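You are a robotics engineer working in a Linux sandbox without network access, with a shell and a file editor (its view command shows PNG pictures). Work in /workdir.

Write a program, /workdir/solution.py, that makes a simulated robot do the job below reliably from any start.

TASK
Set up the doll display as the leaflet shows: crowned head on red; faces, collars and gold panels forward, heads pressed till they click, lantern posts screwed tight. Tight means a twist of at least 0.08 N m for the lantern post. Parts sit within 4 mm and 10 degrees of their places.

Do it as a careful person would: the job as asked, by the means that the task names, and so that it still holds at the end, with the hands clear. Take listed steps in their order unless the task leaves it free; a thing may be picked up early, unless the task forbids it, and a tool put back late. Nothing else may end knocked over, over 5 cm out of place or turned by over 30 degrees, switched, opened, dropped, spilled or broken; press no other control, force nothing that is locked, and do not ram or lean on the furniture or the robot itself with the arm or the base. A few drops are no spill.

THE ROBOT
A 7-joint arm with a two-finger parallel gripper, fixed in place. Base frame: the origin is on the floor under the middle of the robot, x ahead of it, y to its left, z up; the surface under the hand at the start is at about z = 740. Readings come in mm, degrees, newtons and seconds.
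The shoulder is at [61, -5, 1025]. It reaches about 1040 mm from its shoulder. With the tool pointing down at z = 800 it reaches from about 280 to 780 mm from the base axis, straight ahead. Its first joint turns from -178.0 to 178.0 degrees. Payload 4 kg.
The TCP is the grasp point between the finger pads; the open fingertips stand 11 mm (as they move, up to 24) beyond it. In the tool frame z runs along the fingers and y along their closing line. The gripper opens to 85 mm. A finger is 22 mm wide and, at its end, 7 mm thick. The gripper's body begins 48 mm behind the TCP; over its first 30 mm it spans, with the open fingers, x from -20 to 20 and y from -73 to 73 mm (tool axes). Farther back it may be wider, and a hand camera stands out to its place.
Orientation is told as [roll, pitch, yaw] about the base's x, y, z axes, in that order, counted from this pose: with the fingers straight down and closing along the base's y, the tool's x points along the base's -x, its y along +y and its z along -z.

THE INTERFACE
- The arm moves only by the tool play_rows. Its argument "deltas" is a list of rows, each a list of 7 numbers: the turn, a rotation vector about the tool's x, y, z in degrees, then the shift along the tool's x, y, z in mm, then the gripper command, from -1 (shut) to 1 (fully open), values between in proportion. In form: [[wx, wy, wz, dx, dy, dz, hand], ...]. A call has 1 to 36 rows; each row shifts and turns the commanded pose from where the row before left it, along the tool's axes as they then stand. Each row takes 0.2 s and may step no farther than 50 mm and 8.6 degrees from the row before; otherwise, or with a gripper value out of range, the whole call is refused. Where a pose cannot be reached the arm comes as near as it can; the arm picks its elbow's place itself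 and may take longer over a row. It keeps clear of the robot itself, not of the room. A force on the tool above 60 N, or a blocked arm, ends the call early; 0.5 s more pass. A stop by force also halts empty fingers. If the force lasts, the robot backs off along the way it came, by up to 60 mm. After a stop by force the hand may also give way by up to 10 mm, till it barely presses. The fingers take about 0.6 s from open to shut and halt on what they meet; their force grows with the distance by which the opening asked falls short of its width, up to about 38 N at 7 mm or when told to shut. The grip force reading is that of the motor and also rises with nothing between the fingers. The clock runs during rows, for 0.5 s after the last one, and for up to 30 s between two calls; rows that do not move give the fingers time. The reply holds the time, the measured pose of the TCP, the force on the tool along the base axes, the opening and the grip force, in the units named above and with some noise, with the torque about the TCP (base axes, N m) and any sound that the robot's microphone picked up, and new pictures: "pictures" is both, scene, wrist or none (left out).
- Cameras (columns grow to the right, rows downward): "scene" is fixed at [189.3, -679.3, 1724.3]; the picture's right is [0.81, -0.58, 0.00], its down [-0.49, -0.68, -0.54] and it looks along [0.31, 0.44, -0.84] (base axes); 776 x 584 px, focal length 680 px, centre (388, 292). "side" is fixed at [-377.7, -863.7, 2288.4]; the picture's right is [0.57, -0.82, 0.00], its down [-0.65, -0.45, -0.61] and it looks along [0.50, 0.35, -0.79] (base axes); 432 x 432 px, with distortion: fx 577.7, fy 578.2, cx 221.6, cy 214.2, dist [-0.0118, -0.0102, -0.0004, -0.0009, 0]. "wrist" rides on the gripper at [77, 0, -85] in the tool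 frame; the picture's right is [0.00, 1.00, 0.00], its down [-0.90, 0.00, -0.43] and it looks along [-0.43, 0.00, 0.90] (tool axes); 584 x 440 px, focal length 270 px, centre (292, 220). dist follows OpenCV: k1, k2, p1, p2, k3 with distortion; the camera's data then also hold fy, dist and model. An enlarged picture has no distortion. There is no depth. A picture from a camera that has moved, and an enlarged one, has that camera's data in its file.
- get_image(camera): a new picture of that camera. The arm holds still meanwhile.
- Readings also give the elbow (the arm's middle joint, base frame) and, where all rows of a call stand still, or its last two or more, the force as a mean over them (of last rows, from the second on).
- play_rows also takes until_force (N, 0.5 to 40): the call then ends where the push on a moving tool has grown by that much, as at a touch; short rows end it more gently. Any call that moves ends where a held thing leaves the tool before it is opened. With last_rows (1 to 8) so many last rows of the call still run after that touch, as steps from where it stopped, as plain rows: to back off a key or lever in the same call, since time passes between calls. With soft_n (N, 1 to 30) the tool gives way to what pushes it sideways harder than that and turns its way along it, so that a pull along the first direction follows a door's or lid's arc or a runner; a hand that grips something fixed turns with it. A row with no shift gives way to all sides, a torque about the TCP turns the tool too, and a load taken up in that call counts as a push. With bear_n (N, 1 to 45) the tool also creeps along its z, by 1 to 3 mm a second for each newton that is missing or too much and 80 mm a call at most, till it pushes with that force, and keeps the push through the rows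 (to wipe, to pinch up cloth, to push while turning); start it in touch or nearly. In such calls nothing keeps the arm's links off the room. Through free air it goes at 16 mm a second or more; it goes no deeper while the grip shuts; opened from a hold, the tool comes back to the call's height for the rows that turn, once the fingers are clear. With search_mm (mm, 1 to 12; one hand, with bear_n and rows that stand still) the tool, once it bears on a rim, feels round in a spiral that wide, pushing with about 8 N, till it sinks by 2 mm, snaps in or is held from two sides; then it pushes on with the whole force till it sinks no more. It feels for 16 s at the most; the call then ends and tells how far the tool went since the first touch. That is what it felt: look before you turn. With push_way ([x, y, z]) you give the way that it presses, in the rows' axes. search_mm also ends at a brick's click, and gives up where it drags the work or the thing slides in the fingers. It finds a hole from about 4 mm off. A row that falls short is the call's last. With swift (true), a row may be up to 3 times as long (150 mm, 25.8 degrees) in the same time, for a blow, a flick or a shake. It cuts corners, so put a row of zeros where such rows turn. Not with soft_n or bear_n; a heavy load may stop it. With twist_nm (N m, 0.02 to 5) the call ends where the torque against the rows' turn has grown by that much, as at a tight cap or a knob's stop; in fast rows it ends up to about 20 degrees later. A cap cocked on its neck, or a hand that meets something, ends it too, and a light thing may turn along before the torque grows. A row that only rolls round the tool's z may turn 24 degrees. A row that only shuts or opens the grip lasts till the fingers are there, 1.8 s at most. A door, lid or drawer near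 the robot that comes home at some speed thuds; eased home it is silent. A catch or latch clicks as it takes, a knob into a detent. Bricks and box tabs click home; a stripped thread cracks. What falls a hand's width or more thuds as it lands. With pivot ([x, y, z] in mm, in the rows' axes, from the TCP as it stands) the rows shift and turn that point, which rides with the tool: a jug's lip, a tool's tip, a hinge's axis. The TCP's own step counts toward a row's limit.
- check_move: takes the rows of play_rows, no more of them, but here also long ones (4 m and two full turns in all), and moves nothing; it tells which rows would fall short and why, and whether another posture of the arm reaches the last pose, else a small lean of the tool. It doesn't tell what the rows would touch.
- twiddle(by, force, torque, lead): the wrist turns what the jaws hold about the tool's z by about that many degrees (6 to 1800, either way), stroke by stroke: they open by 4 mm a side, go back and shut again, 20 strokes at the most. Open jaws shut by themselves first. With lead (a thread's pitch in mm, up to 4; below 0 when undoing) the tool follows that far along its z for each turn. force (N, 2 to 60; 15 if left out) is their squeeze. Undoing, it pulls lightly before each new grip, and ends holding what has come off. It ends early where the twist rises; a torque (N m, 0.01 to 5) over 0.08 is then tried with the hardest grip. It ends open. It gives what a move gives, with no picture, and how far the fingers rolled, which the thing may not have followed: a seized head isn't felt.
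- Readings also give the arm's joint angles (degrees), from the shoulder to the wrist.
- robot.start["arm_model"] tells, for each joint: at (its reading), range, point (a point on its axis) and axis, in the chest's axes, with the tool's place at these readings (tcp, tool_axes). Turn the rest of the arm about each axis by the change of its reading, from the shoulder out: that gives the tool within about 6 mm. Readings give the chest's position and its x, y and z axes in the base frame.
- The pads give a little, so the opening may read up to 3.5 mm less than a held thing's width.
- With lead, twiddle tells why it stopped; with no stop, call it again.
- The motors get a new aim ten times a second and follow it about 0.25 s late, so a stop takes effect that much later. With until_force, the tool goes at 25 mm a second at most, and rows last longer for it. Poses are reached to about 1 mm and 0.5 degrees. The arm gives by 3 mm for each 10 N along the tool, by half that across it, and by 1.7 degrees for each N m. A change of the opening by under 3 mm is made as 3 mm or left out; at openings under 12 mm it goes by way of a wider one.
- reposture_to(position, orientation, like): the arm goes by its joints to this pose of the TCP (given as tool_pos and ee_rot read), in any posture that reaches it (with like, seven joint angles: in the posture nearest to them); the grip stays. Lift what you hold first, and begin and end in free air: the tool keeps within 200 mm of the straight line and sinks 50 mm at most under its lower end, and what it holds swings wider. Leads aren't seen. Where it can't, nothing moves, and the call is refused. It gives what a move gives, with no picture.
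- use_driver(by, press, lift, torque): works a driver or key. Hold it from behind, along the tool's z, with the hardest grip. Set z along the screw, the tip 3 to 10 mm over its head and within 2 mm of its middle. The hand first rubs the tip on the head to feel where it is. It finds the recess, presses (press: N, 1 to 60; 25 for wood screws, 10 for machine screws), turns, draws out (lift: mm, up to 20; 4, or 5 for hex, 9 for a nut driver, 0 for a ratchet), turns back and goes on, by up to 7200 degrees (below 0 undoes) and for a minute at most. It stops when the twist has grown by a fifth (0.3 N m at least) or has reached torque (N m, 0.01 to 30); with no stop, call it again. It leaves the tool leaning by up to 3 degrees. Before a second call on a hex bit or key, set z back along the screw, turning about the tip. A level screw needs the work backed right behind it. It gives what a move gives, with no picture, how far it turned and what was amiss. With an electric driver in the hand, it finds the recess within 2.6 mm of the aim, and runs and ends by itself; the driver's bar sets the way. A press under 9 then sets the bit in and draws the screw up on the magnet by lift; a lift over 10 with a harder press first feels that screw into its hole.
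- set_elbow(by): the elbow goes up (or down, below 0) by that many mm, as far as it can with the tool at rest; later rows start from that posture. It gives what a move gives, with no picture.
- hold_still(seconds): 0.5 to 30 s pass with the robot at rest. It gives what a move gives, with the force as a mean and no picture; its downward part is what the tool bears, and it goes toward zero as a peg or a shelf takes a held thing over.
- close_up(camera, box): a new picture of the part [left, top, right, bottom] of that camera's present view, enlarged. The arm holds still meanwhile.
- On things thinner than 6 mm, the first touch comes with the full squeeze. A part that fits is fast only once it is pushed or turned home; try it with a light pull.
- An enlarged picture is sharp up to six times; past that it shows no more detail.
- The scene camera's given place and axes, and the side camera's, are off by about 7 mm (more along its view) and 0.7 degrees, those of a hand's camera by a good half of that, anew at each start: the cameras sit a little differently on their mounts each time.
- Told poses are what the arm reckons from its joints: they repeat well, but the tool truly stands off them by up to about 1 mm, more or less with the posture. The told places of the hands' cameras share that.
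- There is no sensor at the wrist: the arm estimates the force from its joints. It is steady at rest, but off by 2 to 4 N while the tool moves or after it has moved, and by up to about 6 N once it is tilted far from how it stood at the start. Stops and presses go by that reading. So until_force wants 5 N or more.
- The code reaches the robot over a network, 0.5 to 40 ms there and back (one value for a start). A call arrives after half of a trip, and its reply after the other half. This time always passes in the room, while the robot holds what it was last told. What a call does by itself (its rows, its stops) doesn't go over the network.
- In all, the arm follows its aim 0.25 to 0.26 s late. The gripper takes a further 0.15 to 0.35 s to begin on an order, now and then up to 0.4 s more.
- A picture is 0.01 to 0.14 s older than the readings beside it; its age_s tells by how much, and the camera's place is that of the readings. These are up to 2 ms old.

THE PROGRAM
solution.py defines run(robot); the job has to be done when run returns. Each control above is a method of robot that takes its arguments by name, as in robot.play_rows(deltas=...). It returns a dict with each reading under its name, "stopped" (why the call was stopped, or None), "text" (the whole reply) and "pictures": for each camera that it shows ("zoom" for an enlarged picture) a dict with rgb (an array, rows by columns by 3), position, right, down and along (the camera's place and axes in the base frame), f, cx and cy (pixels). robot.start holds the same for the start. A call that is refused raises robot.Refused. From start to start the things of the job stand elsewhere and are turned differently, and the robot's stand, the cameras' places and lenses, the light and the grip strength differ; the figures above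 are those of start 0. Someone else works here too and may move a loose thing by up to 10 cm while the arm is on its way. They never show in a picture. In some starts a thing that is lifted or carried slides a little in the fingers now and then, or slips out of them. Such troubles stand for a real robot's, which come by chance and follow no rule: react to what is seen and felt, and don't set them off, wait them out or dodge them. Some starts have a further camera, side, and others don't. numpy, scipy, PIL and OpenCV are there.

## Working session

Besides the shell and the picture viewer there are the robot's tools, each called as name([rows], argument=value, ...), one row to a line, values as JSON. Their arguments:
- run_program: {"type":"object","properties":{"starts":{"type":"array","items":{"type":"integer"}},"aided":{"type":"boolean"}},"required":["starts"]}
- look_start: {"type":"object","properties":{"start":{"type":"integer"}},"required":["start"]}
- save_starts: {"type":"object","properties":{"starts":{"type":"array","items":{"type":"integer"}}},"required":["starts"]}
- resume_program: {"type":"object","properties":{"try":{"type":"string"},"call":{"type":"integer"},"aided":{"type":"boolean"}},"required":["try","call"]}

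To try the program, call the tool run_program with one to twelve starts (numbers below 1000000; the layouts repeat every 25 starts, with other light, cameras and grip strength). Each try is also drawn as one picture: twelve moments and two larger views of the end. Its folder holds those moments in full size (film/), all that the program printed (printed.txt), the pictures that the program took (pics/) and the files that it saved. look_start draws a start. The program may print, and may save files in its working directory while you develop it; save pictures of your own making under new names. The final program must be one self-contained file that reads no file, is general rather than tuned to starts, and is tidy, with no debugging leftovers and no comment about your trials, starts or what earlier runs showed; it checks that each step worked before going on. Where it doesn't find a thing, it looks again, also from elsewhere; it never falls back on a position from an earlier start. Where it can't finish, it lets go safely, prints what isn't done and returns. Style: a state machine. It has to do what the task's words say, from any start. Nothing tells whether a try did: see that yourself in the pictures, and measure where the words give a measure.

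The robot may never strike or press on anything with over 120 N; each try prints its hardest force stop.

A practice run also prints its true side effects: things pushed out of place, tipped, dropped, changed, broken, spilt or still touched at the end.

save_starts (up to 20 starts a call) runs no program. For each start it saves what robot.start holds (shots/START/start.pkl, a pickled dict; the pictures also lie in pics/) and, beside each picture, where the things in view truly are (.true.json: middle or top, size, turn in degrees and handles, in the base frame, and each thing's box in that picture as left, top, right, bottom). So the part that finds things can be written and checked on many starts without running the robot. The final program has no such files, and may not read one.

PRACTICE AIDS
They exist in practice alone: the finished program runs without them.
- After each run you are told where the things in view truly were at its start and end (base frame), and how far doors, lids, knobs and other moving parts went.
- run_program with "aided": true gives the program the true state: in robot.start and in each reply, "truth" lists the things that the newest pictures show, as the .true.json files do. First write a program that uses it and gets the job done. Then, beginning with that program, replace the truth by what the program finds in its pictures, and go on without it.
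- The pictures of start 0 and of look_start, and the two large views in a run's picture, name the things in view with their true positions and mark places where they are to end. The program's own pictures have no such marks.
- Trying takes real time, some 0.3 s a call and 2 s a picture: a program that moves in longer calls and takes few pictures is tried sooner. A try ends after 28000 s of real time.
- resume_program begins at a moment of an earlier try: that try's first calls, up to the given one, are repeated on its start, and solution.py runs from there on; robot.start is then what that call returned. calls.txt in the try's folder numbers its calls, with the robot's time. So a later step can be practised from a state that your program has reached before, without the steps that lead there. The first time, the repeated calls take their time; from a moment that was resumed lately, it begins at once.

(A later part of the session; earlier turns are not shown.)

```bash
cd /workdir && sed -n 1,310p src/f_task.py
```

```text
# ---------------------------------------------------------------------------- the job

TOUCH = 7.0             # the force, in N, that counts as a touch
TIGHT = 0.08            # the twist, in N m, at which a post counts as tight
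THREAD = 1700.0         # the turn in which a post goes down its stud
MOST_TROUBLES = 9       # with one part, before the job is given up
MOST_STATES = 90        # likewise
# Where a part that has missed its holder is tried next: along the camera's view, and across it.
POKES = ((0, 0), (1.8, 0), (-1.8, 0), (0, 1.6), (0, -1.6), (3.6, 0), (-3.6, 0), (1.8, 1.8), (-1.8, -1.8), (1.8, -1.8), (-1.8, 1.8))
SLOT_POKES = (0, 0.9, -0.9, 1.8, -1.8, 2.7, -2.7)


@dataclass(eq=False)
class Job:
    kind: Kind
    seat: np.ndarray
    part: Thing = None
    placed: bool = False
    done: bool = False
    turned: float = 0
    troubles: int = 0
    troubles_at_grip: int = 0
    states: int = 0

    @property
    def fumbles(self):
        """The troubles since the part was last taken."""
        return self.troubles - self.troubles_at_grip

    @property
    def proud(self):
        """How far a post still stands above its seat."""
        return POST.proud * max(0.0, 1 - self.turned / THREAD) * (self.kind is POST)


class Builder:
    """The state machine. Each state is a method that returns the next one."""

    def __init__(self, robot):
        self.arm = Arm(robot)
        self.camera = Camera(self.arm)
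        self.plinth, self.rack, self.block = Thing(PLINTH), Thing(RACK), Thing(BLOCK)
        self.fixtures = [self.plinth, self.rack, self.block, Thing(LEAFLET)]
        self.jobs = [Job(kind, seat) for kind, seat in LEAFLET_ORDER]
        self.parts = [Thing(job.kind) for job in self.jobs if job.kind is not PANEL]
        self.parts += [Thing(PANEL, slot, self.rack) for slot in RACK_SLOTS]
        self.job = self.jobs[0]
        self.table = self.transfer = self.goal = None
        self.last_seen, self.doubted, self.inspected = {}, set(), set()
        self.set_up = False

    def run(self):
        state = self.survey
        while state and self.job.troubles <= MOST_TROUBLES and self.job.states <= MOST_STATES:
            self.job.states += 1
            try:
                state = state()
            except Exception as trouble:
                print(f"{self.job.kind.name}: {trouble}")
                self.job.troubles += 1
                state = self.recover
        if state:
            self.give_up()
        self.report()

    # ------------------------------------------------------------------------ what is known

    @property
    def things(self):
        return present(self.fixtures + self.parts)

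    @property
    def others(self):
        return [thing for thing in self.things if thing is not self.job.part]

    @property
    def lost(self):
        return [thing for thing in self.fixtures + self.parts if thing.place is None]

    @property
    def holding(self):
        return self.job.part is not None and self.job.part.holder is self.arm

    def lose(self, thing):
        self.last_seen[thing] = Thing(thing.kind, thing.pose)
        thing.place = thing.holder = None

    def check_hold(self):
        if self.holding and self.arm.gap < max(self.transfer.grip.width - 6, 3):
            self.lose(self.job.part)
            raise Trouble("it slipped out of the fingers")

    def roadmap(self):
        if self.holding:
            return Roadmap(Obstacles(self.others), self.arm.gap, Thing(self.job.kind, self.job.part.place))
        return Roadmap(Obstacles(self.things), self.arm.opening)

    def travel(self, pose, opening=None):
        """Goes through free air to a pose; the fingers narrow as it sets out, or widen once it is there."""
        arm = self.arm
        if arm.wound > 110:
            self.unwind()
        arm.opening = min(arm.opening, opening or FULL_GAP)
        arrived = arm.follow(self.roadmap().route(arm.aim, pose), rest=1)
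        self.check_hold()
        if not arrived:
            raise Trouble("the arm was stopped on its way")
        if opening and opening > arm.opening:
            arm.set_fingers(opening)
        arm.straighten()

    def unwind(self):
        """Takes the hand high, and the arm by its joints into its plain posture; the wrist is nearly straight there."""
        arm = self.arm
        home = tool_pose([np.clip(heading(arm.pose[:3, 3] - SHOULDER), -45, 75), 8, 92, 0, 25, 0])
        high = shift(*apply(home, (0, 0, -WRIST)) - apply(arm.aim, (0, 0, -WRIST))) @ arm.aim
        for pose in (raised(arm.aim, 80), high, home):
            with contextlib.suppress(Trouble):
                arm.go(pose)
        if arm.pose[2, 3] < 1050:
            raise Trouble("the hand could not be raised")
        arm.reposture(home)

    def view_from(self, poses):
        """A picture from the first of these poses that the arm can get to."""
        for pose in poses:
            if Obstacles(self.others).arm_room(pose, FULL_GAP) >= FREE:
                self.travel(pose, None if self.holding else FULL_GAP)
                return [self.camera.wide(self.things)]
        return []

    def look_round(self):
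        """A picture from where the arm stands; the loose things that it shows to be gone count as lost."""
        view = self.camera.wide(self.things)
        for thing in self.things:
            if thing.holder is None and thing not in self.doubted and is_gone(thing, view, self.things):
                print(f"the {thing.kind.name} has been moved")
                self.doubted.add(thing)
                self.lose(thing)
        return view

    def refresh(self, stand, view):
        """Brings the pose of the plinth, the rack or the block up to date, if the view shows it."""
        if stand and stand.known and sights(stand, [view], self.things, 1):
            if best_fit(stand, [view], self.things, [leeway(stand, 2, 1), leeway(stand, 30, 10)]) < FAIR:
                self.lose(stand)

    def find(self, views, usual):
        """Looks in the views for what is lost: first for the large things, last for the dark ones."""
        def rank(thing):
            return 0 if thing is self.plinth else 1 if thing in self.fixtures else 2 + (thing.kind.colour == "black")

        rack_lost = not self.rack.known
        for _, group in itertools.groupby(sorted(self.lost, key=rank), key=rank):
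            discover(list(group), views, self.fixtures + self.parts, self.table, usual)
        if rack_lost and self.rack.known:
            spin(self.rack, views, self.things, 180)

    # ------------------------------------------------------------------------ finding things

    def survey(self):
        """Looks over the whole table, and calibrates the camera on the plinth."""
        self.unwind()
        views = [view for pose in survey_poses(-5.0 * self.job.troubles) for view in self.view_from([pose])]
        self.table, self.plinth.place = table_outline(views), None
        discover([self.plinth], views, self.fixtures, self.table)
        if not self.plinth.known:
            raise Trouble("the plinth was not found")
        self.adjust_camera(views, 0)
        self.find(views, usual=True)
        for turn_by, tilts in ((-85, (10, 20, 30, 40)), (85, (10, 20, 30, 40)), (0, (35, 20))):
            views += self.view_from(viewpoints(self.plinth.pose[:3, 3], 290, turn_by, tilts))
        self.adjust_camera(views, 3)
        self.find(views, usual=True)
        self.set_up = True
        self.jobs[-3:] = sorted(self.jobs[-3:], key=lambda job: job.seat[0, 3] * apply(inverse(self.plinth.pose), SHOULDER)[0])
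        return self.search if self.lost else self.choose

    def adjust_camera(self, views, least):
        self.camera.mount, self.plinth.pose = calibrate(self.plinth, views, least)
        for view in views:
            view.set_mount(self.camera.mount)

    def search(self):
        """Looks for lost things: from several sides where they were last, then all over the table."""
        places = [seen.centre * [1, 1, 0] + TABLE_Z * UP for seen in self.last_seen.values()]
        rounds = [[viewpoints(place, distance, turn_by, tilts) for place in places]
                  for distance, turn_by, tilts in ((340, 0, (10, 20, 30)), (340, 70, (10, 25, 35)), (420, -70, (10, 25, 35)))]
        rounds.append([[pose] for pose in survey_poses(12 - 3 * self.job.troubles)])
        views = []
        for stations in rounds:
            if self.lost and stations:
                views += [view for poses in stations for view in self.view_from(poses)]
                self.find(views, usual=False)
        self.last_seen.clear()
        return self.choose

    # ------------------------------------------------------------------------ taking a part

    def choose(self):
        """Takes up the leaflet's next part; of several like ones, the farthest."""
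        job = next((job for job in self.jobs if not job.done), None)
        if job is None:
            return self.inspect
        self.job = job
        if job.part is None:
            taken = [other.part for other in self.jobs]
            job.part = max((part for part in self.parts if part.kind is job.kind and part not in taken),
                           key=lambda part: np.linalg.norm(part.centre - SHOULDER) if part.known else 0)
        if not (job.part.known and self.plinth.known):
            raise Trouble("it or the plinth was not found")
        return self.verify if job.placed else self.plan

    def stopovers(self):
        """Holders with poses where the part can be set down, to be taken anew."""
        part, kind = self.job.part, self.job.kind
        stand, seats = (self.rack, RACK_SLOTS) if kind is PANEL else (self.block, BLOCK_HOLES)
        if stand.known and (kind is PANEL or kind in (*HEADS, *TREES) and not (self.holding and self.job.fumbles >= 3)):
            filled = [rider.place[:2, 3] for rider in riders_of(stand, self.things)]
            seats = [seat for seat in seats if all(np.linalg.norm(seat[:2, 3] - place) > 20 for place in filled)]
            yield stand, [stand.pose @ seat @ turn("z", yaw) for seat in seats for yaw in range(0, 360, 180 if kind is PANEL else 30)]
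        places = free_spots(part.centre, self.others, self.table)
        for rest in sorted(kind.rests[:4], key=lean):
            if lean(rest) < 135:
                yield None, [shift(*place) @ turn("z", yaw) @ rest for place in places for yaw in range(0, 360, 30)]

    def plan(self):
        """Plans the part's way to its seat; failing that, to a stopover, if possible one that leads there.
        A grasp that has failed three times is given up at a stopover."""
        job, part, kind, others = self.job, self.job.part, self.job.kind, self.others
        seats, held = alike(kind, self.plinth.pose @ job.seat), self.transfer.grip if self.holding else None

        def best(goals, least):
            return next(transfers(part, goals, others, held, least, job.troubles - 1), None)

        def options(least):
            if not held or job.fumbles < 3:
                yield self.plinth, best(seats, least)
            fallbacks = []
            for holder, poses in self.stopovers():
                for _ in range(6):
                    if not poses or not (transfer := best(poses, least)):
                        break
                    if next(transfers(Thing(kind, transfer.goal), seats, others), None):
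                        yield holder, transfer
                    fallbacks += [(holder, transfer)] * (holder is None)
                    poses = [pose for pose in poses if max(mismatch(kind, pose, transfer.goal)) > 40]
            yield from fallbacks
            yield self.plinth, best(seats, least)

        for least in (0.1,) if held else (NEAR, 0.1):
            for holder, transfer in options(least):
                if transfer:
                    self.transfer, self.goal = transfer, Thing(kind, transfer.goal)
                    self.goal.hand_over(holder)
                    return self.carry if held else self.approach
        raise Trouble("there is no room to grasp it")

    def approach(self):
        """Goes above the part and looks at it closely."""
        part, expected = self.job.part, self.job.part.pose
        self.travel(raised(expected @ self.transfer.grasp, APPROACH), self.transfer.gaps[0])
        view = self.look_round()
        self.refresh(part.holder, view)
        if not self.last_seen:
            self.identify(part, view)
        if self.last_seen:
            return self.search
        part.pose = matched(part.kind.period, part.pose, expected)
        distance, angle = mismatch(part.kind, part.pose, expected)
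        return self.plan if distance > 2.5 or angle > 4 else self.grip

    def identify(self, part, view):
        """Finds a part's exact pose and which way its front is turned; of a head, also whether it is the right one."""
        others = self.others
        if part.holder is None:
            best_fit(part, [view], others, [leeway(part, 2, 4), leeway(part, 8, 15)])
        close = self.camera.zoom(view, part)
        quality = pinpoint(part, close, others)
        for rests in part.kind.rest_groups if quality < SURE and part.holder is None else ():
            rival = Thing(part.kind, part.pose)
            recognise(rival, [close], others, rests, 6)
            if (trial := pinpoint(rival, close, others)) > 1.1 * quality:
                quality, part.pose = trial, rival.pose
        if quality < GOOD:
            self.lose(part)
        elif part.kind in HEADS and is_crowned(part, close, others) == (part.kind is CAPPED_HEAD):
            other = next(other for other in self.parts if other.kind in HEADS and other is not part)
            if other.holder is not self.plinth:
                part.holder, part.place, other.holder, other.place = other.holder, other.place, part.holder, part.place
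                raise Trouble("it was the other head")

    def reach_down(self, tool):
        """Lowers the open fingers round a part."""
        self.arm.settle(raised(tool, 24), stride=30)
        if not self.arm.go(tool, stride=5, until_force=TOUCH + 2) and self.arm.pose[2, 3] > tool[2, 3] + 2.5:
            raise Trouble("the fingers met something on their way down")

    def pinch(self, width):
        """Shuts the fingers; opens them again unless they close on something of this width."""
        opening = self.arm.opening
        self.arm.set_fingers(0)
        if not -4.5 < self.arm.gap - width < 2.5:
            self.arm.set_fingers(opening)
            raise Trouble("the fingers did not close on it as they should")

    def grip(self):
        """Takes the part, which the pads centre and square between them, and lifts it."""
```

```bash
cd /workdir && sed -n 311,620p src/f_task.py
```

```text
        arm, part, grasp = self.arm, self.job.part, self.transfer.grasp
        self.reach_down(part.pose @ grasp)
        self.pinch(self.transfer.grip.width)
        missed = difference(inverse(arm.pose) @ part.pose @ grasp, np.eye(4))
        part.holder, part.place = arm, motion(missed * [1, 0, 1, 0, 1, 0]) @ inverse(grasp)
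        self.job.troubles_at_grip = self.job.troubles
        arm.go(raised(arm.aim, APPROACH), stride=25)
        self.check_hold()
        return self.carry

    # ------------------------------------------------------------------------ setting it in

    @property
    def lead(self):
        """How far above its goal the part meets what is to hold it."""
        return {None: 0, self.rack: 22, self.block: 15}.get(self.goal.holder, self.job.kind.lead)

    def tool_for(self, pose):
        return pose @ inverse(self.job.part.place)

    def height(self):
        return self.job.part.pose[2, 3] - self.goal.pose[2, 3]

    def is_free(self, tool):
        return np.isfinite(strain(tool)) and self.roadmap().room(tool) > NEAR

    def carry(self):
        """Brings the part above its goal, and looks where the holder is and how the part lies in the fingers.
        A panel that is held by its faces shows only its edge; that is left to touch."""
        part, holder, grip = self.job.part, self.goal.holder, self.transfer.grip
        self.travel(self.tool_for(raised(self.goal.pose, self.lead + HOVER)))
        view = self.look_round()
        self.refresh(holder, view)
        if self.last_seen:
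            return self.search
        seen = grip is BY_FACES or fit_held(part, self.camera.zoom(view, part), self.things, grip) >= FAIR
        self.check_hold()
        if not seen:
            raise Trouble("it could not be made out in the fingers")
        change = np.abs(difference(self.tool_for(self.goal.pose), self.transfer.goal @ self.transfer.grasp))
        if change[:3].max() > 6 or change[3:].max() > 7:
            return self.plan
        return self.slot_in if part.kind is PANEL and holder else self.insert

    def lower(self, home):
        """Lowers the part by touch. True if it comes within this height of its goal."""
        for force in (TOUCH, TOUCH, TOUCH + 5):
            self.arm.go(raised(self.arm.aim, -self.height() - 3), stride=2.5, until_force=force)
            self.check_hold()
            if self.height() < home or abs(self.height() - self.lead) < 1.2:
                break
        return self.height() < home

    def wiggle(self):
        """Works a part that sticks half-way round and to and fro, as it pushes it on."""
        start, angles = self.job.part.pose, np.arange(60, 721, 60)
        helix = [start @ shift(*apply(turn("z", angle), (1.4, 0, -angle / 160))) @ turn("z", 3 * np.sin(np.radians(angle / 2)))
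                 for angle in angles]
        self.arm.follow([self.tool_for(pose) for pose in helix], until_force=2 * TOUCH)
        self.arm.go(self.tool_for(raised(start, self.job.part.pose[2, 3] - start[2, 3] + 1)))

    def insert(self):
        """Sets the part in, and tries nearby where it lands on the rim."""
        arm, kind, final = self.arm, self.job.kind, self.goal.holder is self.plinth
        along, home = self.goal.pose[:3, 3] - (arm.pose @ self.camera.mount)[:3, 3], kind.proud * final + 2.5
        arm.clicked = False
        for poke in POKES:
            goal = shift(*apply(turn("z", heading(along)), (*poke, 0))) @ self.goal.pose
            arm.settle(raised(self.tool_for(goal), self.lead + 3), stride=10)
            if not self.lower(home) and self.height() < self.lead - 1.2:
                self.wiggle()
                self.lower(home)
            if self.height() < home or self.goal.holder is None:
                return self.press if kind in HEADS and final else self.release
            stuck = self.height() < self.lead - 4
            arm.go(raised(arm.aim, self.lead + 3 - self.height()), stride=10)
            if stuck:
                break
        raise Trouble("it did not go into its place")

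    def slot_in(self):
        """Dips a corner of the leaning panel into its slot, slides it to the slot's end and rights it there.
        Held by its faces, the panel is slid on till it swivels in the fingers, and farther after each failure;
        that takes up any error in its swing."""
        arm, part, grip = self.arm, self.job.part, self.transfer.grip
        early, late = (min(5 * self.job.fumbles, 10), 3) if grip is BY_FACES else (0, 0)
        inward = 6 + 1.9 * early

        def swivelled(angle):
            return part.place @ shift(0, 0, grip.height) @ turn("y", angle) @ shift(0, 0, -grip.height)

        def tool(angle, inward, depth, across=0.0, swivel=0.0):
            side = np.sign(angle)
            edge = side * PANEL.shape.bounds[1, 0]
            rim = self.goal.pose @ shift(edge - side * inward, across, self.lead)
            return rim @ turn("y", angle) @ shift(-edge, 0, -depth) @ inverse(swivelled(side * swivel))

        def righting(angle, across=0.0):
            depth, steepest = min(5, 0.7 * abs(angle)), angle + np.sign(angle) * early
            return [tool(angle, inward, depth, across)] + [
                tool(share * steepest, -1.3, depth, across, early + late * (1 - share)) for share in (1, 0.7, 0.4, 0.01)]

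        def has_room(angle):
            obstacles = Obstacles(self.others)
            return self.is_free(tool(angle, inward, -9)) and self.is_free(tool(angle, -6, -7)) and all(
                np.isfinite(strain(pose)) and obstacles.arm_room(pose, arm.gap) > NEAR for pose in righting(angle))

        leans = (side * size for size in (15, 11, 8, 5) for side in sorted((1, -1), key=lambda side: awkwardness(tool(side * size, 6, 0))))
        angle = next(filter(has_room, leans), None)
        if angle is None:
            raise Trouble("there is no room to lean it")
        for across in SLOT_POKES:
            path = righting(angle, across)
            arm.settle(tool(angle, inward, -9, across), stride=10)
            arm.go(path[0], stride=2.5, until_force=TOUCH)
            self.check_hold()
            if arm.pose[2, 3] < path[0][2, 3] + 2:
                arm.follow(path[1:], stride=3, sweep=2)
                part.place = swivelled(np.sign(angle) * (early + late))
                if self.lower(2.5) or self.height() < self.lead - 6:
                    return self.release
                break
        arm.go(raised(arm.aim, HOVER + 5), stride=10)
        raise Trouble("it did not go into its place")

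    def press(self):
        """Presses a head till it clicks."""
        for force in (18, 24, 30):
            if not self.arm.clicked:
                self.arm.go(raised(self.arm.aim, -12), stride=1.5, until_force=force)
                self.arm.go(raised(self.arm.aim, 1.5))
        if not self.arm.clicked:
            raise Trouble("it did not click")
        return self.release

    def release(self):
        job, goal = self.job, self.goal
        job.placed, job.turned = goal.holder is self.plinth, 0
        job.part.holder, job.part.place = goal.holder, raised(goal.place, job.proud * job.placed)
        self.arm.set_fingers(self.transfer.gaps[1])
        self.arm.go(raised(self.arm.aim, APPROACH), stride=20)
        return self.verify if job.placed else self.plan

    def is_seated(self, job, close):
        """Whether a job's part shows in its place, where a head may face any way; None if it does not show.
        If it is off its place, that is noted."""
        part, kind, period = job.part, job.kind, job.kind.period * (job.kind not in HEADS)
        seat = part.pose = matched(period, self.plinth.pose @ raised(job.seat, job.proud), part.pose)
        if kind is PANEL:
            quality = best_fit(part, [close], self.things, [(1, 1.5, 1, 2, 1, 1), (8, 1.5, 5, 2, 7, 1)], raised(seat, 60))
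        else:
            quality = fit(part, [close], self.things, (1.5, 1.5, 2, 2, 2, 4 * (kind.period > 0)))
        if kind in HEADS:
            read_face(part, close, self.things)
        seat = matched(period, seat, part.pose)
        distance, angle = mismatch(kind, part.pose, seat)
        if quality >= FAIR and (distance > (5.5 if kind is PANEL else 3.5) or angle > 8):
            return False
        part.pose = seat
        return True if quality >= FAIR else None

    def verify(self):
        """Looks whether the part sits in its place: from where the hand is, and from the front if that leaves a doubt."""
        job, part, seated = self.job, self.job.part, None
        if job.kind not in (*HEADS, PANEL):
            view = self.camera.wide(self.things)
            fit(self.plinth, [view], self.things, leeway(self.plinth, 2, 1))
            seated = self.is_seated(job, self.camera.zoom(view, part))
        for distance, spins in ((250, (0, 60, -60, 120, -120)), (300, (30, -30, 90, -90))):
            for view in () if seated else self.view_from(front_views(Thing(job.kind, job.seat, self.plinth), distance, spins)):
                self.refresh(self.plinth, view)
                if self.last_seen:
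                    return self.search
                close = self.camera.zoom(view, part)
                if job.kind in HEADS:
                    spin(part, [close], self.things)
                seated = self.is_seated(job, close)
        job.placed = bool(seated)
        if seated is None:
            self.lose(part)
        if not seated:
            raise Trouble("it does not sit in its place")
        self.doubted.clear()
        if job.kind is POST:
            return self.screw
        if job.kind in HEADS and abs(twist_between(part.place, job.seat)) > 5.5:
            return self.turn_head
        job.done = True
        return self.choose

    def turn_head(self):
        """Turns a head that has clicked in toward the front, by as much as one grasp allows."""
        arm, head = self.arm, self.job.part
        amiss = twist_between(head.place, self.job.seat)
        goals = ([head.pose @ turn("z", np.clip(amiss, -most, most))] for most in (60, 30, 15))
        transfer = next((transfer for goal in goals for transfer in transfers(head, goal, self.others)), None)
        if transfer is None:
            raise Trouble("there is no room to turn it")
        self.travel(raised(head.pose @ transfer.grasp, APPROACH), transfer.gaps[0])
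        self.reach_down(head.pose @ transfer.grasp)
        self.pinch(transfer.grip.width)
        arm.go(transfer.goal @ transfer.grasp, sweep=4)
        head.pose = transfer.goal
        arm.set_fingers(transfer.gaps[1])
        arm.go(raised(arm.aim, APPROACH), stride=20)
        return self.verify

    def screw(self):
        """Turns a post down by its cup, stroke by stroke, till it holds against the fingers."""
        arm, job, post, grip = self.arm, self.job, self.job.part, POST.grips[0]
        pitch, yaws = plan_strokes(post, self.others)
        grasp = grip.tool(yaws[0], pitch)
        self.travel(raised(post.pose @ grasp, APPROACH), grip.width + SLACK)
        self.refresh(self.plinth, self.look_round())
        if self.last_seen:
            return self.search
        start = raised(post.pose @ grasp, POST.proud / 2 - job.proud)
        angles, sweep = (yaws[0] - yaws[1:], 8.4) if pitch else (yaws[0] - yaws[:0:-3][::-1], 23.0)

        def roll(angles, rest=0):
            """Turns the hand about the post, and tells the twist that it then feels."""
            if not arm.follow([arm.aim @ inverse(grasp) @ turn("z", angle) @ grasp for angle in angles], sweep=sweep, rest=rest):
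                raise Trouble("the hand was stopped as it turned")
            return arm.twist(post.centre)

        def holds():
            """Compares the twist in a short stroke with that on the way back. Single readings scatter too much to tell."""
            held = np.mean([roll([-4], rest=2) for _ in range(7)])
            arm.set_fingers(grip.width + SLACK)
            return held - np.mean([roll([4], rest=2) for _ in range(7)]) > TIGHT

        self.reach_down(start)
        for _ in range(int(THREAD / angles[-1]) + 6):
            self.pinch(grip.width)
            if job.turned > THREAD:
                if holds():
                    post.place, job.done = job.seat, True
                    arm.go(raised(start, APPROACH), stride=20)
                    return self.choose
                self.pinch(grip.width)
            roll(-angles)
            arm.set_fingers(grip.width + SLACK)
            roll(angles)
            arm.settle(start)
            job.turned += angles[-1]
        raise Trouble("it did not get tight")

    # ------------------------------------------------------------------------ troubles, and the end

    def recover(self):
        """Rises clear, and takes the job up again from what is known."""
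        if not self.set_up:
            return self.survey
        self.check_hold()
        if not self.holding and self.arm.opening == 0:
            self.arm.set_fingers(self.arm.gap + SLACK)
        self.arm.straighten()
        if self.roadmap().room(self.arm.aim) < FREE and np.isfinite(strain(raised(self.arm.aim, 30))):
            self.arm.go(raised(self.arm.aim, 30), stride=15)
        if self.arm.wound > 45:
            self.unwind()
        needed = self.plinth.known and (self.job.part is None or self.job.part.known)
        return self.choose if needed and not self.last_seen else self.search

    def inspect(self):
        """Looks at the topmost parts of the finished display once more; one that is in doubt is verified anew."""
        for view in self.view_from(front_views(self.plinth, 400, (0, 60, -60))):
            self.refresh(self.plinth, view)
            for job in self.jobs:
                if job.kind in (*HEADS, GLOBE, *TREES, PANEL) and job not in self.inspected and self.plinth.known:
                    self.inspected.add(job)
                    if not self.is_seated(job, self.camera.zoom(view, job.part)):
                        self.job, job.done = job, False
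                        return self.verify
        return None

    def give_up(self):
        """Sets down what the hand holds."""
        try:
            if self.holding:
                spot = free_spots(self.job.part.centre, self.others, self.table)[0]
                self.travel(shift(*spot + 90 * UP - self.job.part.centre) @ self.arm.aim)
        except (Trouble, self.arm.robot.Refused) as trouble:
            print(trouble)
        try:
            if self.holding:
                self.arm.go(raised(self.arm.aim, TABLE_Z - self.job.part.centre[2]), stride=4, until_force=TOUCH)
                self.arm.set_fingers(self.transfer.gaps[0])
            self.arm.go(raised(self.arm.aim, 80), stride=20)
        except (Trouble, self.arm.robot.Refused) as trouble:
            print(trouble)

    def report(self):
        undone = [job.kind.name for job in self.jobs if not job.done]
        print("Not done: " + ", ".join(undone) if undone else "The display is set up.")


def run(robot):
    Builder(robot).run()
```

```bash
cd /workdir && sed -n 1,270p src/d_vision.py
```

```text
# ---------------------------------------------------------------------------- seeing
# A colour is told against the table's: log brightness, log red over green, log green over blue.

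COLOUR_AXES = np.array([[1 / 3, 1, 0], [1 / 3, -1, 1], [1 / 3, 0, -1]], np.float32)
COLOURS = {                                    # mean and spread
    "table": ((-0.05, 0.0, 0.01), (0.2, 0.035, 0.04)),
    "white": ((0.25, 0.06, 0.11), (0.22, 0.045, 0.055)),
    "black": ((-1.3, 0.03, 0.04), (0.42, 0.1, 0.08)),
    "wood": ((-0.1, 0.24, 0.36), (0.3, 0.09, 0.09)),
    "gold": ((-0.2, 0.22, 0.6), (0.45, 0.1, 0.22)),
    "gilt": ((-0.25, 0.2, 0.8), (0.3, 0.07, 0.13)),
    "felt": ((-0.74, 0.98, 0.0), (0.25, 0.17, 0.06)),
    "rush": ((-0.32, -0.03, 0.45), (0.22, 0.04, 0.08)),
    "red": ((-0.8, 1.1, 0.12), (0.45, 0.45, 0.15)),
    "blue": ((-0.7, -0.28, -0.45), (0.4, 0.17, 0.2)),
    "green": ((-0.7, -0.42, 0.5), (0.32, 0.2, 0.14)),
    "pink": ((0.0, 0.46, -0.05), (0.27, 0.13, 0.06)),
    "bark": ((-1.0, 0.22, 0.15), (0.35, 0.1, 0.1)),
}
MATERIALS = list(COLOURS)
FAIR = 0.3                                     # the least quality of a fit that confirms a thing
GOOD = 0.42                                    # the least with which a thing is newly found
SURE = 0.62                                    # the least with which no other pose needs to be tried
CELL = 4.0
RANDOM = np.random.default_rng(0)


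def likeness(colours, material):
    """From 0 to 1, how well colours (three planes) go with a material."""
    distance = sum(((plane - mean) / spread) ** 2 for plane, mean, spread in zip(colours, *COLOURS[material]))
    return 1 / (1 + (distance / 6) ** 2)


class View:
    """A picture of the hand camera, with the pose of the tool and the opening of the fingers."""

    def __init__(self, picture, tool, gap, mount):
        self.rgb = cv2.GaussianBlur(picture["rgb"].astype(np.float32), (0, 0), 0.7)
        self.focal, self.centre = picture["f"], np.array([picture["cx"], picture["cy"]]) - 0.5
        self.tool, self.grains = tool, {}
        self.set_mount(mount)
        boxes = hand_boxes(gap)[:4]
        boxes[0, 0, 1], boxes[2, 0, 2], boxes[3, 1, 2] = gap / 2 - 1.4, -50, -48
        self.fingers = [Box(high - low, "black", shift(*(low + high)[:2] / 2 * [1, side], low[2]))
                        for low, high in boxes for side in (-1, 1)]
        self.inside = np.pad(np.ones(np.subtract(self.rgb.shape[:2], 6), bool), 3).ravel()
        self.open = self.inside & ~self.covered([apply(tool @ box.pose, box.corners) for box in self.fingers])

    def set_mount(self, mount):
        self.pose = self.tool @ mount
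        self.local, self.eye = inverse(self.pose), self.pose[:3, 3]

    def project(self, points, local=None):
        seen = apply(self.local if local is None else local, points)
        return self.centre + self.focal * seen[..., :2] / np.maximum(seen[..., 2:], 1)

    def scale(self, point):
        """Pixels for each mm at a point."""
        return self.focal / np.linalg.norm(point - self.eye)

    def covered(self, clouds):
        """The pixels within the hulls of these clouds of points."""
        mask = np.zeros(self.rgb.shape[:2], np.uint8)
        for cloud in clouds:
            cv2.fillConvexPoly(mask, cv2.convexHull(self.project(cloud).clip(-9000, 9000).astype(np.int32)), 1)
        return mask.ravel() > 0

    def cells(self, points, poses=np.eye(4)):
        """The pixels, counted row by row, of points at one pose or at many; on the border if they are outside."""
        frames = (self.local @ poses)[..., :3, :].astype(np.float32)
        seen = frames.reshape(-1, 4) @ np.c_[points, np.ones(len(points))].T.astype(np.float32)
        x, y, z = np.moveaxis(seen.reshape(frames.shape[:-1] + (len(points),)), -2, 0)
        scale, (rows, columns) = np.float32(self.focal) / np.maximum(z, 1), self.rgb.shape[:2]
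        u, v = (self.centre + 0.5).astype(np.float32)
        return (y * scale + v).clip(0, rows - 1).astype(np.int32) * columns + (x * scale + u).clip(0, columns - 1).astype(np.int32)

    def shows(self, points, things):
        """Which points are in the picture and hidden neither by the fingers nor by these things."""
        shown = self.inside[self.cells(points)]
        for solids, pose in [(self.fingers, self.tool)] + [(thing.kind.shape.solids, thing.pose) for thing in things]:
            local = inverse(pose)
            shown[shown] = ~hidden(solids, apply(local, points[shown]), apply(local, self.eye))
        return shown

    def table_tone(self, things=()):
        """The colour of the table in this picture, if enough of it shows."""
        x, y = np.mgrid[-900:900:7.0, -900:900:7.0].reshape(2, -1)
        near = (np.hypot(x, y) > 250) & (np.hypot(x, y) < 900)
        cells = self.cells(np.c_[x + SHOULDER[0], y, 0 * x + TABLE_Z][near])
        bare = self.open & ~self.covered([apply(thing.pose, thing.kind.shape.hull) for thing in things])
        tones = self.rgb.reshape(-1, 3)[cells[bare[cells]]]
        grey = (np.ptp(np.log(tones + 8), axis=1) < 0.35) & (tones.mean(axis=1) > 50)
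        return np.median(tones[grey], axis=0) if grey.sum() > max(40, 0.15 * len(tones)) else None

    def set_tone(self, tone):
        """Given the table's colour, rates each pixel, in per cent, as each material."""
        self.tone = tone
        self.colours = np.log((self.rgb / tone.astype(np.float32) + 0.06) / 1.06) @ COLOUR_AXES
        planes = self.colours.reshape(-1, 3).T.copy()
        self.ratings = np.array([100 * likeness(planes, material) for material in MATERIALS]).astype(np.int8)
        self.ratings[1:] -= self.ratings[0] // 2

    def grain(self, blur):
        """For each pixel, the direction across the edges near it (as a doubled angle) and how clear it is."""
        blur = 2.0 ** round(np.log2(np.clip(blur, 1, 16)))
        if blur not in self.grains:
            levels = cv2.GaussianBlur(self.colours * np.float32([1, 0.7, 0.7]), (0, 0), 0.5 * blur)
            dy, dx = (blur * np.gradient(levels, axis=k) for k in (0, 1))
            xx, yy, xy = (cv2.GaussianBlur(np.einsum("ijk,ijk->ij", a, b), (0, 0), 0.7 * blur).ravel()
                          for a, b in ((dx, dx), (dy, dy), (dx, dy)))
            self.grains[blur] = self.inside * (xx - yy + 2j * xy) / (xx + yy + 0.06 ** 2)
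        return self.grains[blur]

    def normals(self, points, tangents):
        along = unit(self.project(points + 0.1 * tangents) - self.project(points))
        return np.c_[-along[:, 1], along[:, 0]]

    def find_edges(self, points, tangents, reach):
        """Looks across the edges of a model for those of the picture, up to so many pixels away.
        Gives which were found, their pixels and their normals."""
        pixels, normals = self.project(points), self.normals(points, tangents)
        offsets = np.arange(-np.ceil(reach) - 1.5, np.ceil(reach) + 1.6, 0.5)
        profiles = 0
        for side in (-1.5, 0, 1.5):
            grid = (pixels + side * normals[:, ::-1] * [1, -1])[:, None] + offsets[:, None] * normals[:, None]
            profiles += cv2.remap(self.rgb, *np.moveaxis(grid, -1, 0).astype(np.float32), cv2.INTER_CUBIC) / 3
        slopes = np.linalg.norm(profiles[:, 2:] - profiles[:, :-2], axis=-1)
        left, middle, right, offsets = slopes[:, :-2], slopes[:, 1:-1], slopes[:, 2:], offsets[2:-2]
        merit = (middle >= left) * (middle > right) * (middle > 4) * middle * np.exp(-(offsets / reach) ** 2)
        best = np.arange(len(points)), merit.argmax(axis=1)
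        curvature = np.minimum(left - 2 * middle + right, -1e-6)[best]
        offset = offsets[best[1]] + 0.25 * (left - right)[best] / curvature
        return (merit[best] > 0) & (abs(offset) < reach), pixels + offset[:, None] * normals, normals


class Patches:
    """Spots of known colour on a thing and on what it holds, in its frame."""

    def __init__(self, thing, riders, count, view=None, others=()):
        """There are about so many of them. Given a view, only those that show in it are kept."""
        spacing = 2.0 ** np.clip(np.round(np.log2(2.2 * thing.kind.shape.radius / np.sqrt(count))), 0, 4)
        rows, materials = [], []
        for member, place in [(thing, np.eye(4))] + [(rider, rider.place) for rider in riders]:
            points, normals, areas, names = member.kind.shape.surface(spacing)
            rows.append(np.c_[apply(place, points), normals @ place[:3, :3].T, areas])
            materials += list(names)
        rows, keep = np.vstack(rows), np.array(materials) != "any"
        keep &= RANDOM.random(len(rows)) < count / len(rows)
        if view is not None:
            points = apply(thing.pose, rows[:, :3])
            facing = np.sum(rows[:, 3:6] @ thing.pose[:3, :3].T * unit(view.eye - points), axis=1)
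            keep &= facing > 0.2
            total = rows[keep, 6] @ facing[keep]
            keep[keep] = view.shows(points[keep], [thing, *riders, *others])
            self.share = rows[keep, 6] @ facing[keep] / (total + 1e-6)
        self.points, self.normals, self.areas = (rows[keep, k].astype(np.float32) for k in (np.s_[:3], np.s_[3:6], 6))
        self.materials = np.array([MATERIALS.index(name) for name in np.array(materials)[keep]], int)
        self.sighted, self.plain = view is not None, thing.kind.plain

    def agreement(self, poses, view):
        """For each pose, the sum of how well the colours agree, and the sum of the weights."""
        eyes = np.einsum("nji,nj->ni", poses[:, :3, :3], view.eye - poses[:, :3, 3]).astype(np.float32)
        facing = (eyes @ self.normals.T - np.sum(self.points * self.normals, axis=1)) / np.linalg.norm(eyes, axis=1)[:, None]
        cells = view.cells(self.points, poses)
        weights = np.maximum(facing - 0.15, 0) * (view.inside if self.sighted else view.open)[cells]
        return np.array([weights * view.ratings[self.materials, cells] @ self.areas / 100 / self.plain, weights @ self.areas])


class Sight:
    """What a view should show of a thing near its present pose."""

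    def __init__(self, thing, view, things):
        others = [other for other in things if other is not thing and may_hide(other, thing, view.eye)]
        riders = riders_of(thing, things) if thing.kind is RACK else []
        self.view, self.patches = view, Patches(thing, riders, 1500, view, others)
        lines = []
        for member in [thing] + riders:
            points, tangents = member.kind.shape.edges(apply(inverse(member.pose), view.eye))
            shown = view.shows(apply(member.pose, points), [other for other in [thing] + others if other is not member])
            place = inverse(thing.pose) @ member.pose
            lines.append((apply(place, points[shown]), tangents[shown] @ place[:3, :3].T))
        self.points, self.tangents = (np.vstack(column) for column in zip(*lines))
        self.scale, self.turned = view.scale(thing.centre), self.tangents @ thing.pose[:3, :3].T
        self.across = (view.normals(apply(thing.pose, self.points), self.turned) @ [1, -1j]) ** 2
        self.extent = len(np.unique(view.project(apply(thing.pose, self.points)) // (2.5 * self.scale), axis=0))
        self.weight = self.patches.agreement(thing.pose[None], view)[1] + 1e-6

    def merit(self, poses, blur):
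        """For each pose, how well the colours and how well the edges (blurred by so many mm) agree.
        A pose in which less of the thing shows gains nothing by that."""
        agreed, weight = self.patches.agreement(poses, self.view)
        step = len(self.points) // 250 + 1
        edges = np.real(self.view.grain(blur * self.scale)[self.view.cells(self.points[::step], poses)] * self.across[::step])
        return np.array([(agreed + 0.4 * (self.weight - weight)) / self.weight, edges.mean(axis=1)])

    def match(self, pose, reach):
        """The model's points that have an edge in the picture, with its pixels and normals."""
        found, pixels, normals = self.view.find_edges(apply(pose, self.points), self.turned, reach)
        return self.points[found], pixels[found], normals[found]

    def snugness(self, pose):
        """How much of the model's edges lies right on edges of the picture."""
        points, pixels, normals = self.match(pose, max(2.0, 0.4 * self.scale))
        misses = np.sum((pixels - self.view.project(apply(pose, points))) * normals, axis=1) / max(0.5, 0.12 * self.scale)
        return np.sum(1 / (1 + misses ** 2)) / len(self.points) * np.sqrt(self.extent)


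def riders_of(thing, things):
    return [other for other in things if other.holder is thing]


def may_hide(other, thing, eye):
    a, b = other.centre - eye, thing.centre - eye
    widths = [np.degrees(np.arcsin(min(1, t.kind.shape.radius / np.linalg.norm(ray)))) for t, ray in ((other, a), (thing, b))]
    return angle_between(a, b) < sum(widths) or max(widths) == 90


def by_sight(thing, views):
    """The views, with those first that show a thing whole and large."""
    def worth(view):
        return np.mean(view.open[view.cells(thing.kind.shape.hull, thing.pose)]) ** 2 * view.scale(thing.centre)

    return sorted(views, key=worth, reverse=True)


def sights(thing, views, things, most):
    seen = [Sight(thing, view, things) for view in by_sight(thing, views)[:most + 1]]
    seen = [sight for sight in seen if sight.patches.share > (0.02 if thing.kind is PLINTH else 0.15) and len(sight.points) > 12]
    return sorted(seen, key=lambda sight: -sight.patches.share * sight.scale)[:most]


def fit(thing, views, things, spread, frame=None, most=3):
    """Moves a thing to where its model agrees best with the views, and tells how well, from 0 to 1.
    spread tells how far off it may be along and about the axes of the frame."""
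    frame = free_frame(thing) if frame is None else frame
    spread, rest = np.array(spread) + 1e-4, inverse(frame) @ thing.pose
    radius = thing.kind.shape.radius

    def at(steps):
        return frame @ motion(steps) @ rest

    step, scatter, extents = np.zeros(6), np.diag(spread ** 2), []
    for stage in range(3):
        seen = sights(thing, views, things, most)
        if not seen:
            return 0.0
        extents.append(np.mean([sight.extent for sight in seen]))
        weights = np.array([sight.patches.share for sight in seen])
        weights /= weights.sum()
        blur = max(0.3, 0.4 * max(*spread[:3], np.radians(max(spread[3:])) * radius / 2) / 4 ** stage)
        for _ in range(5 * (stage < 2)):
            steps = step + RANDOM.normal(size=(90, 6)) @ np.linalg.cholesky(scatter).T
            merit = sum(w * sight.merit(at(steps), blur).sum(axis=0) for w, sight in zip(weights, seen))
            best = steps[np.argsort(0.01 * np.sum((steps / spread) ** 2, axis=1) - merit)[:12]]
            step, scatter = best.mean(axis=0), 0.3 * scatter + 0.9 * np.cov(best.T)
        thing.pose = at(step)
    for reach in (1.0, 0.7, 0.5, 0.4):
        information, pull = np.diag(spread ** -2), -step / spread ** 2
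        poses = at(step + np.vstack([np.zeros(6), 0.01 * np.eye(6)]))
        for sight in seen:
            span = reach * max(3.5, 1.5 * sight.scale)
            points, pixels, normals = sight.match(poses[0], span)
            misses = np.array([np.sum((pixels - sight.view.project(apply(pose, points))) * normals, axis=1) for pose in poses])
            slopes = (misses[0] - misses[1:]) / 0.01
            trust = 1 / (1 + (3 * misses[0] / span) ** 2) ** 2 / span ** 2
            information += slopes * trust @ slopes.T
            pull += slopes * trust @ misses[0]
        step = step + np.linalg.solve(information, pull)
```

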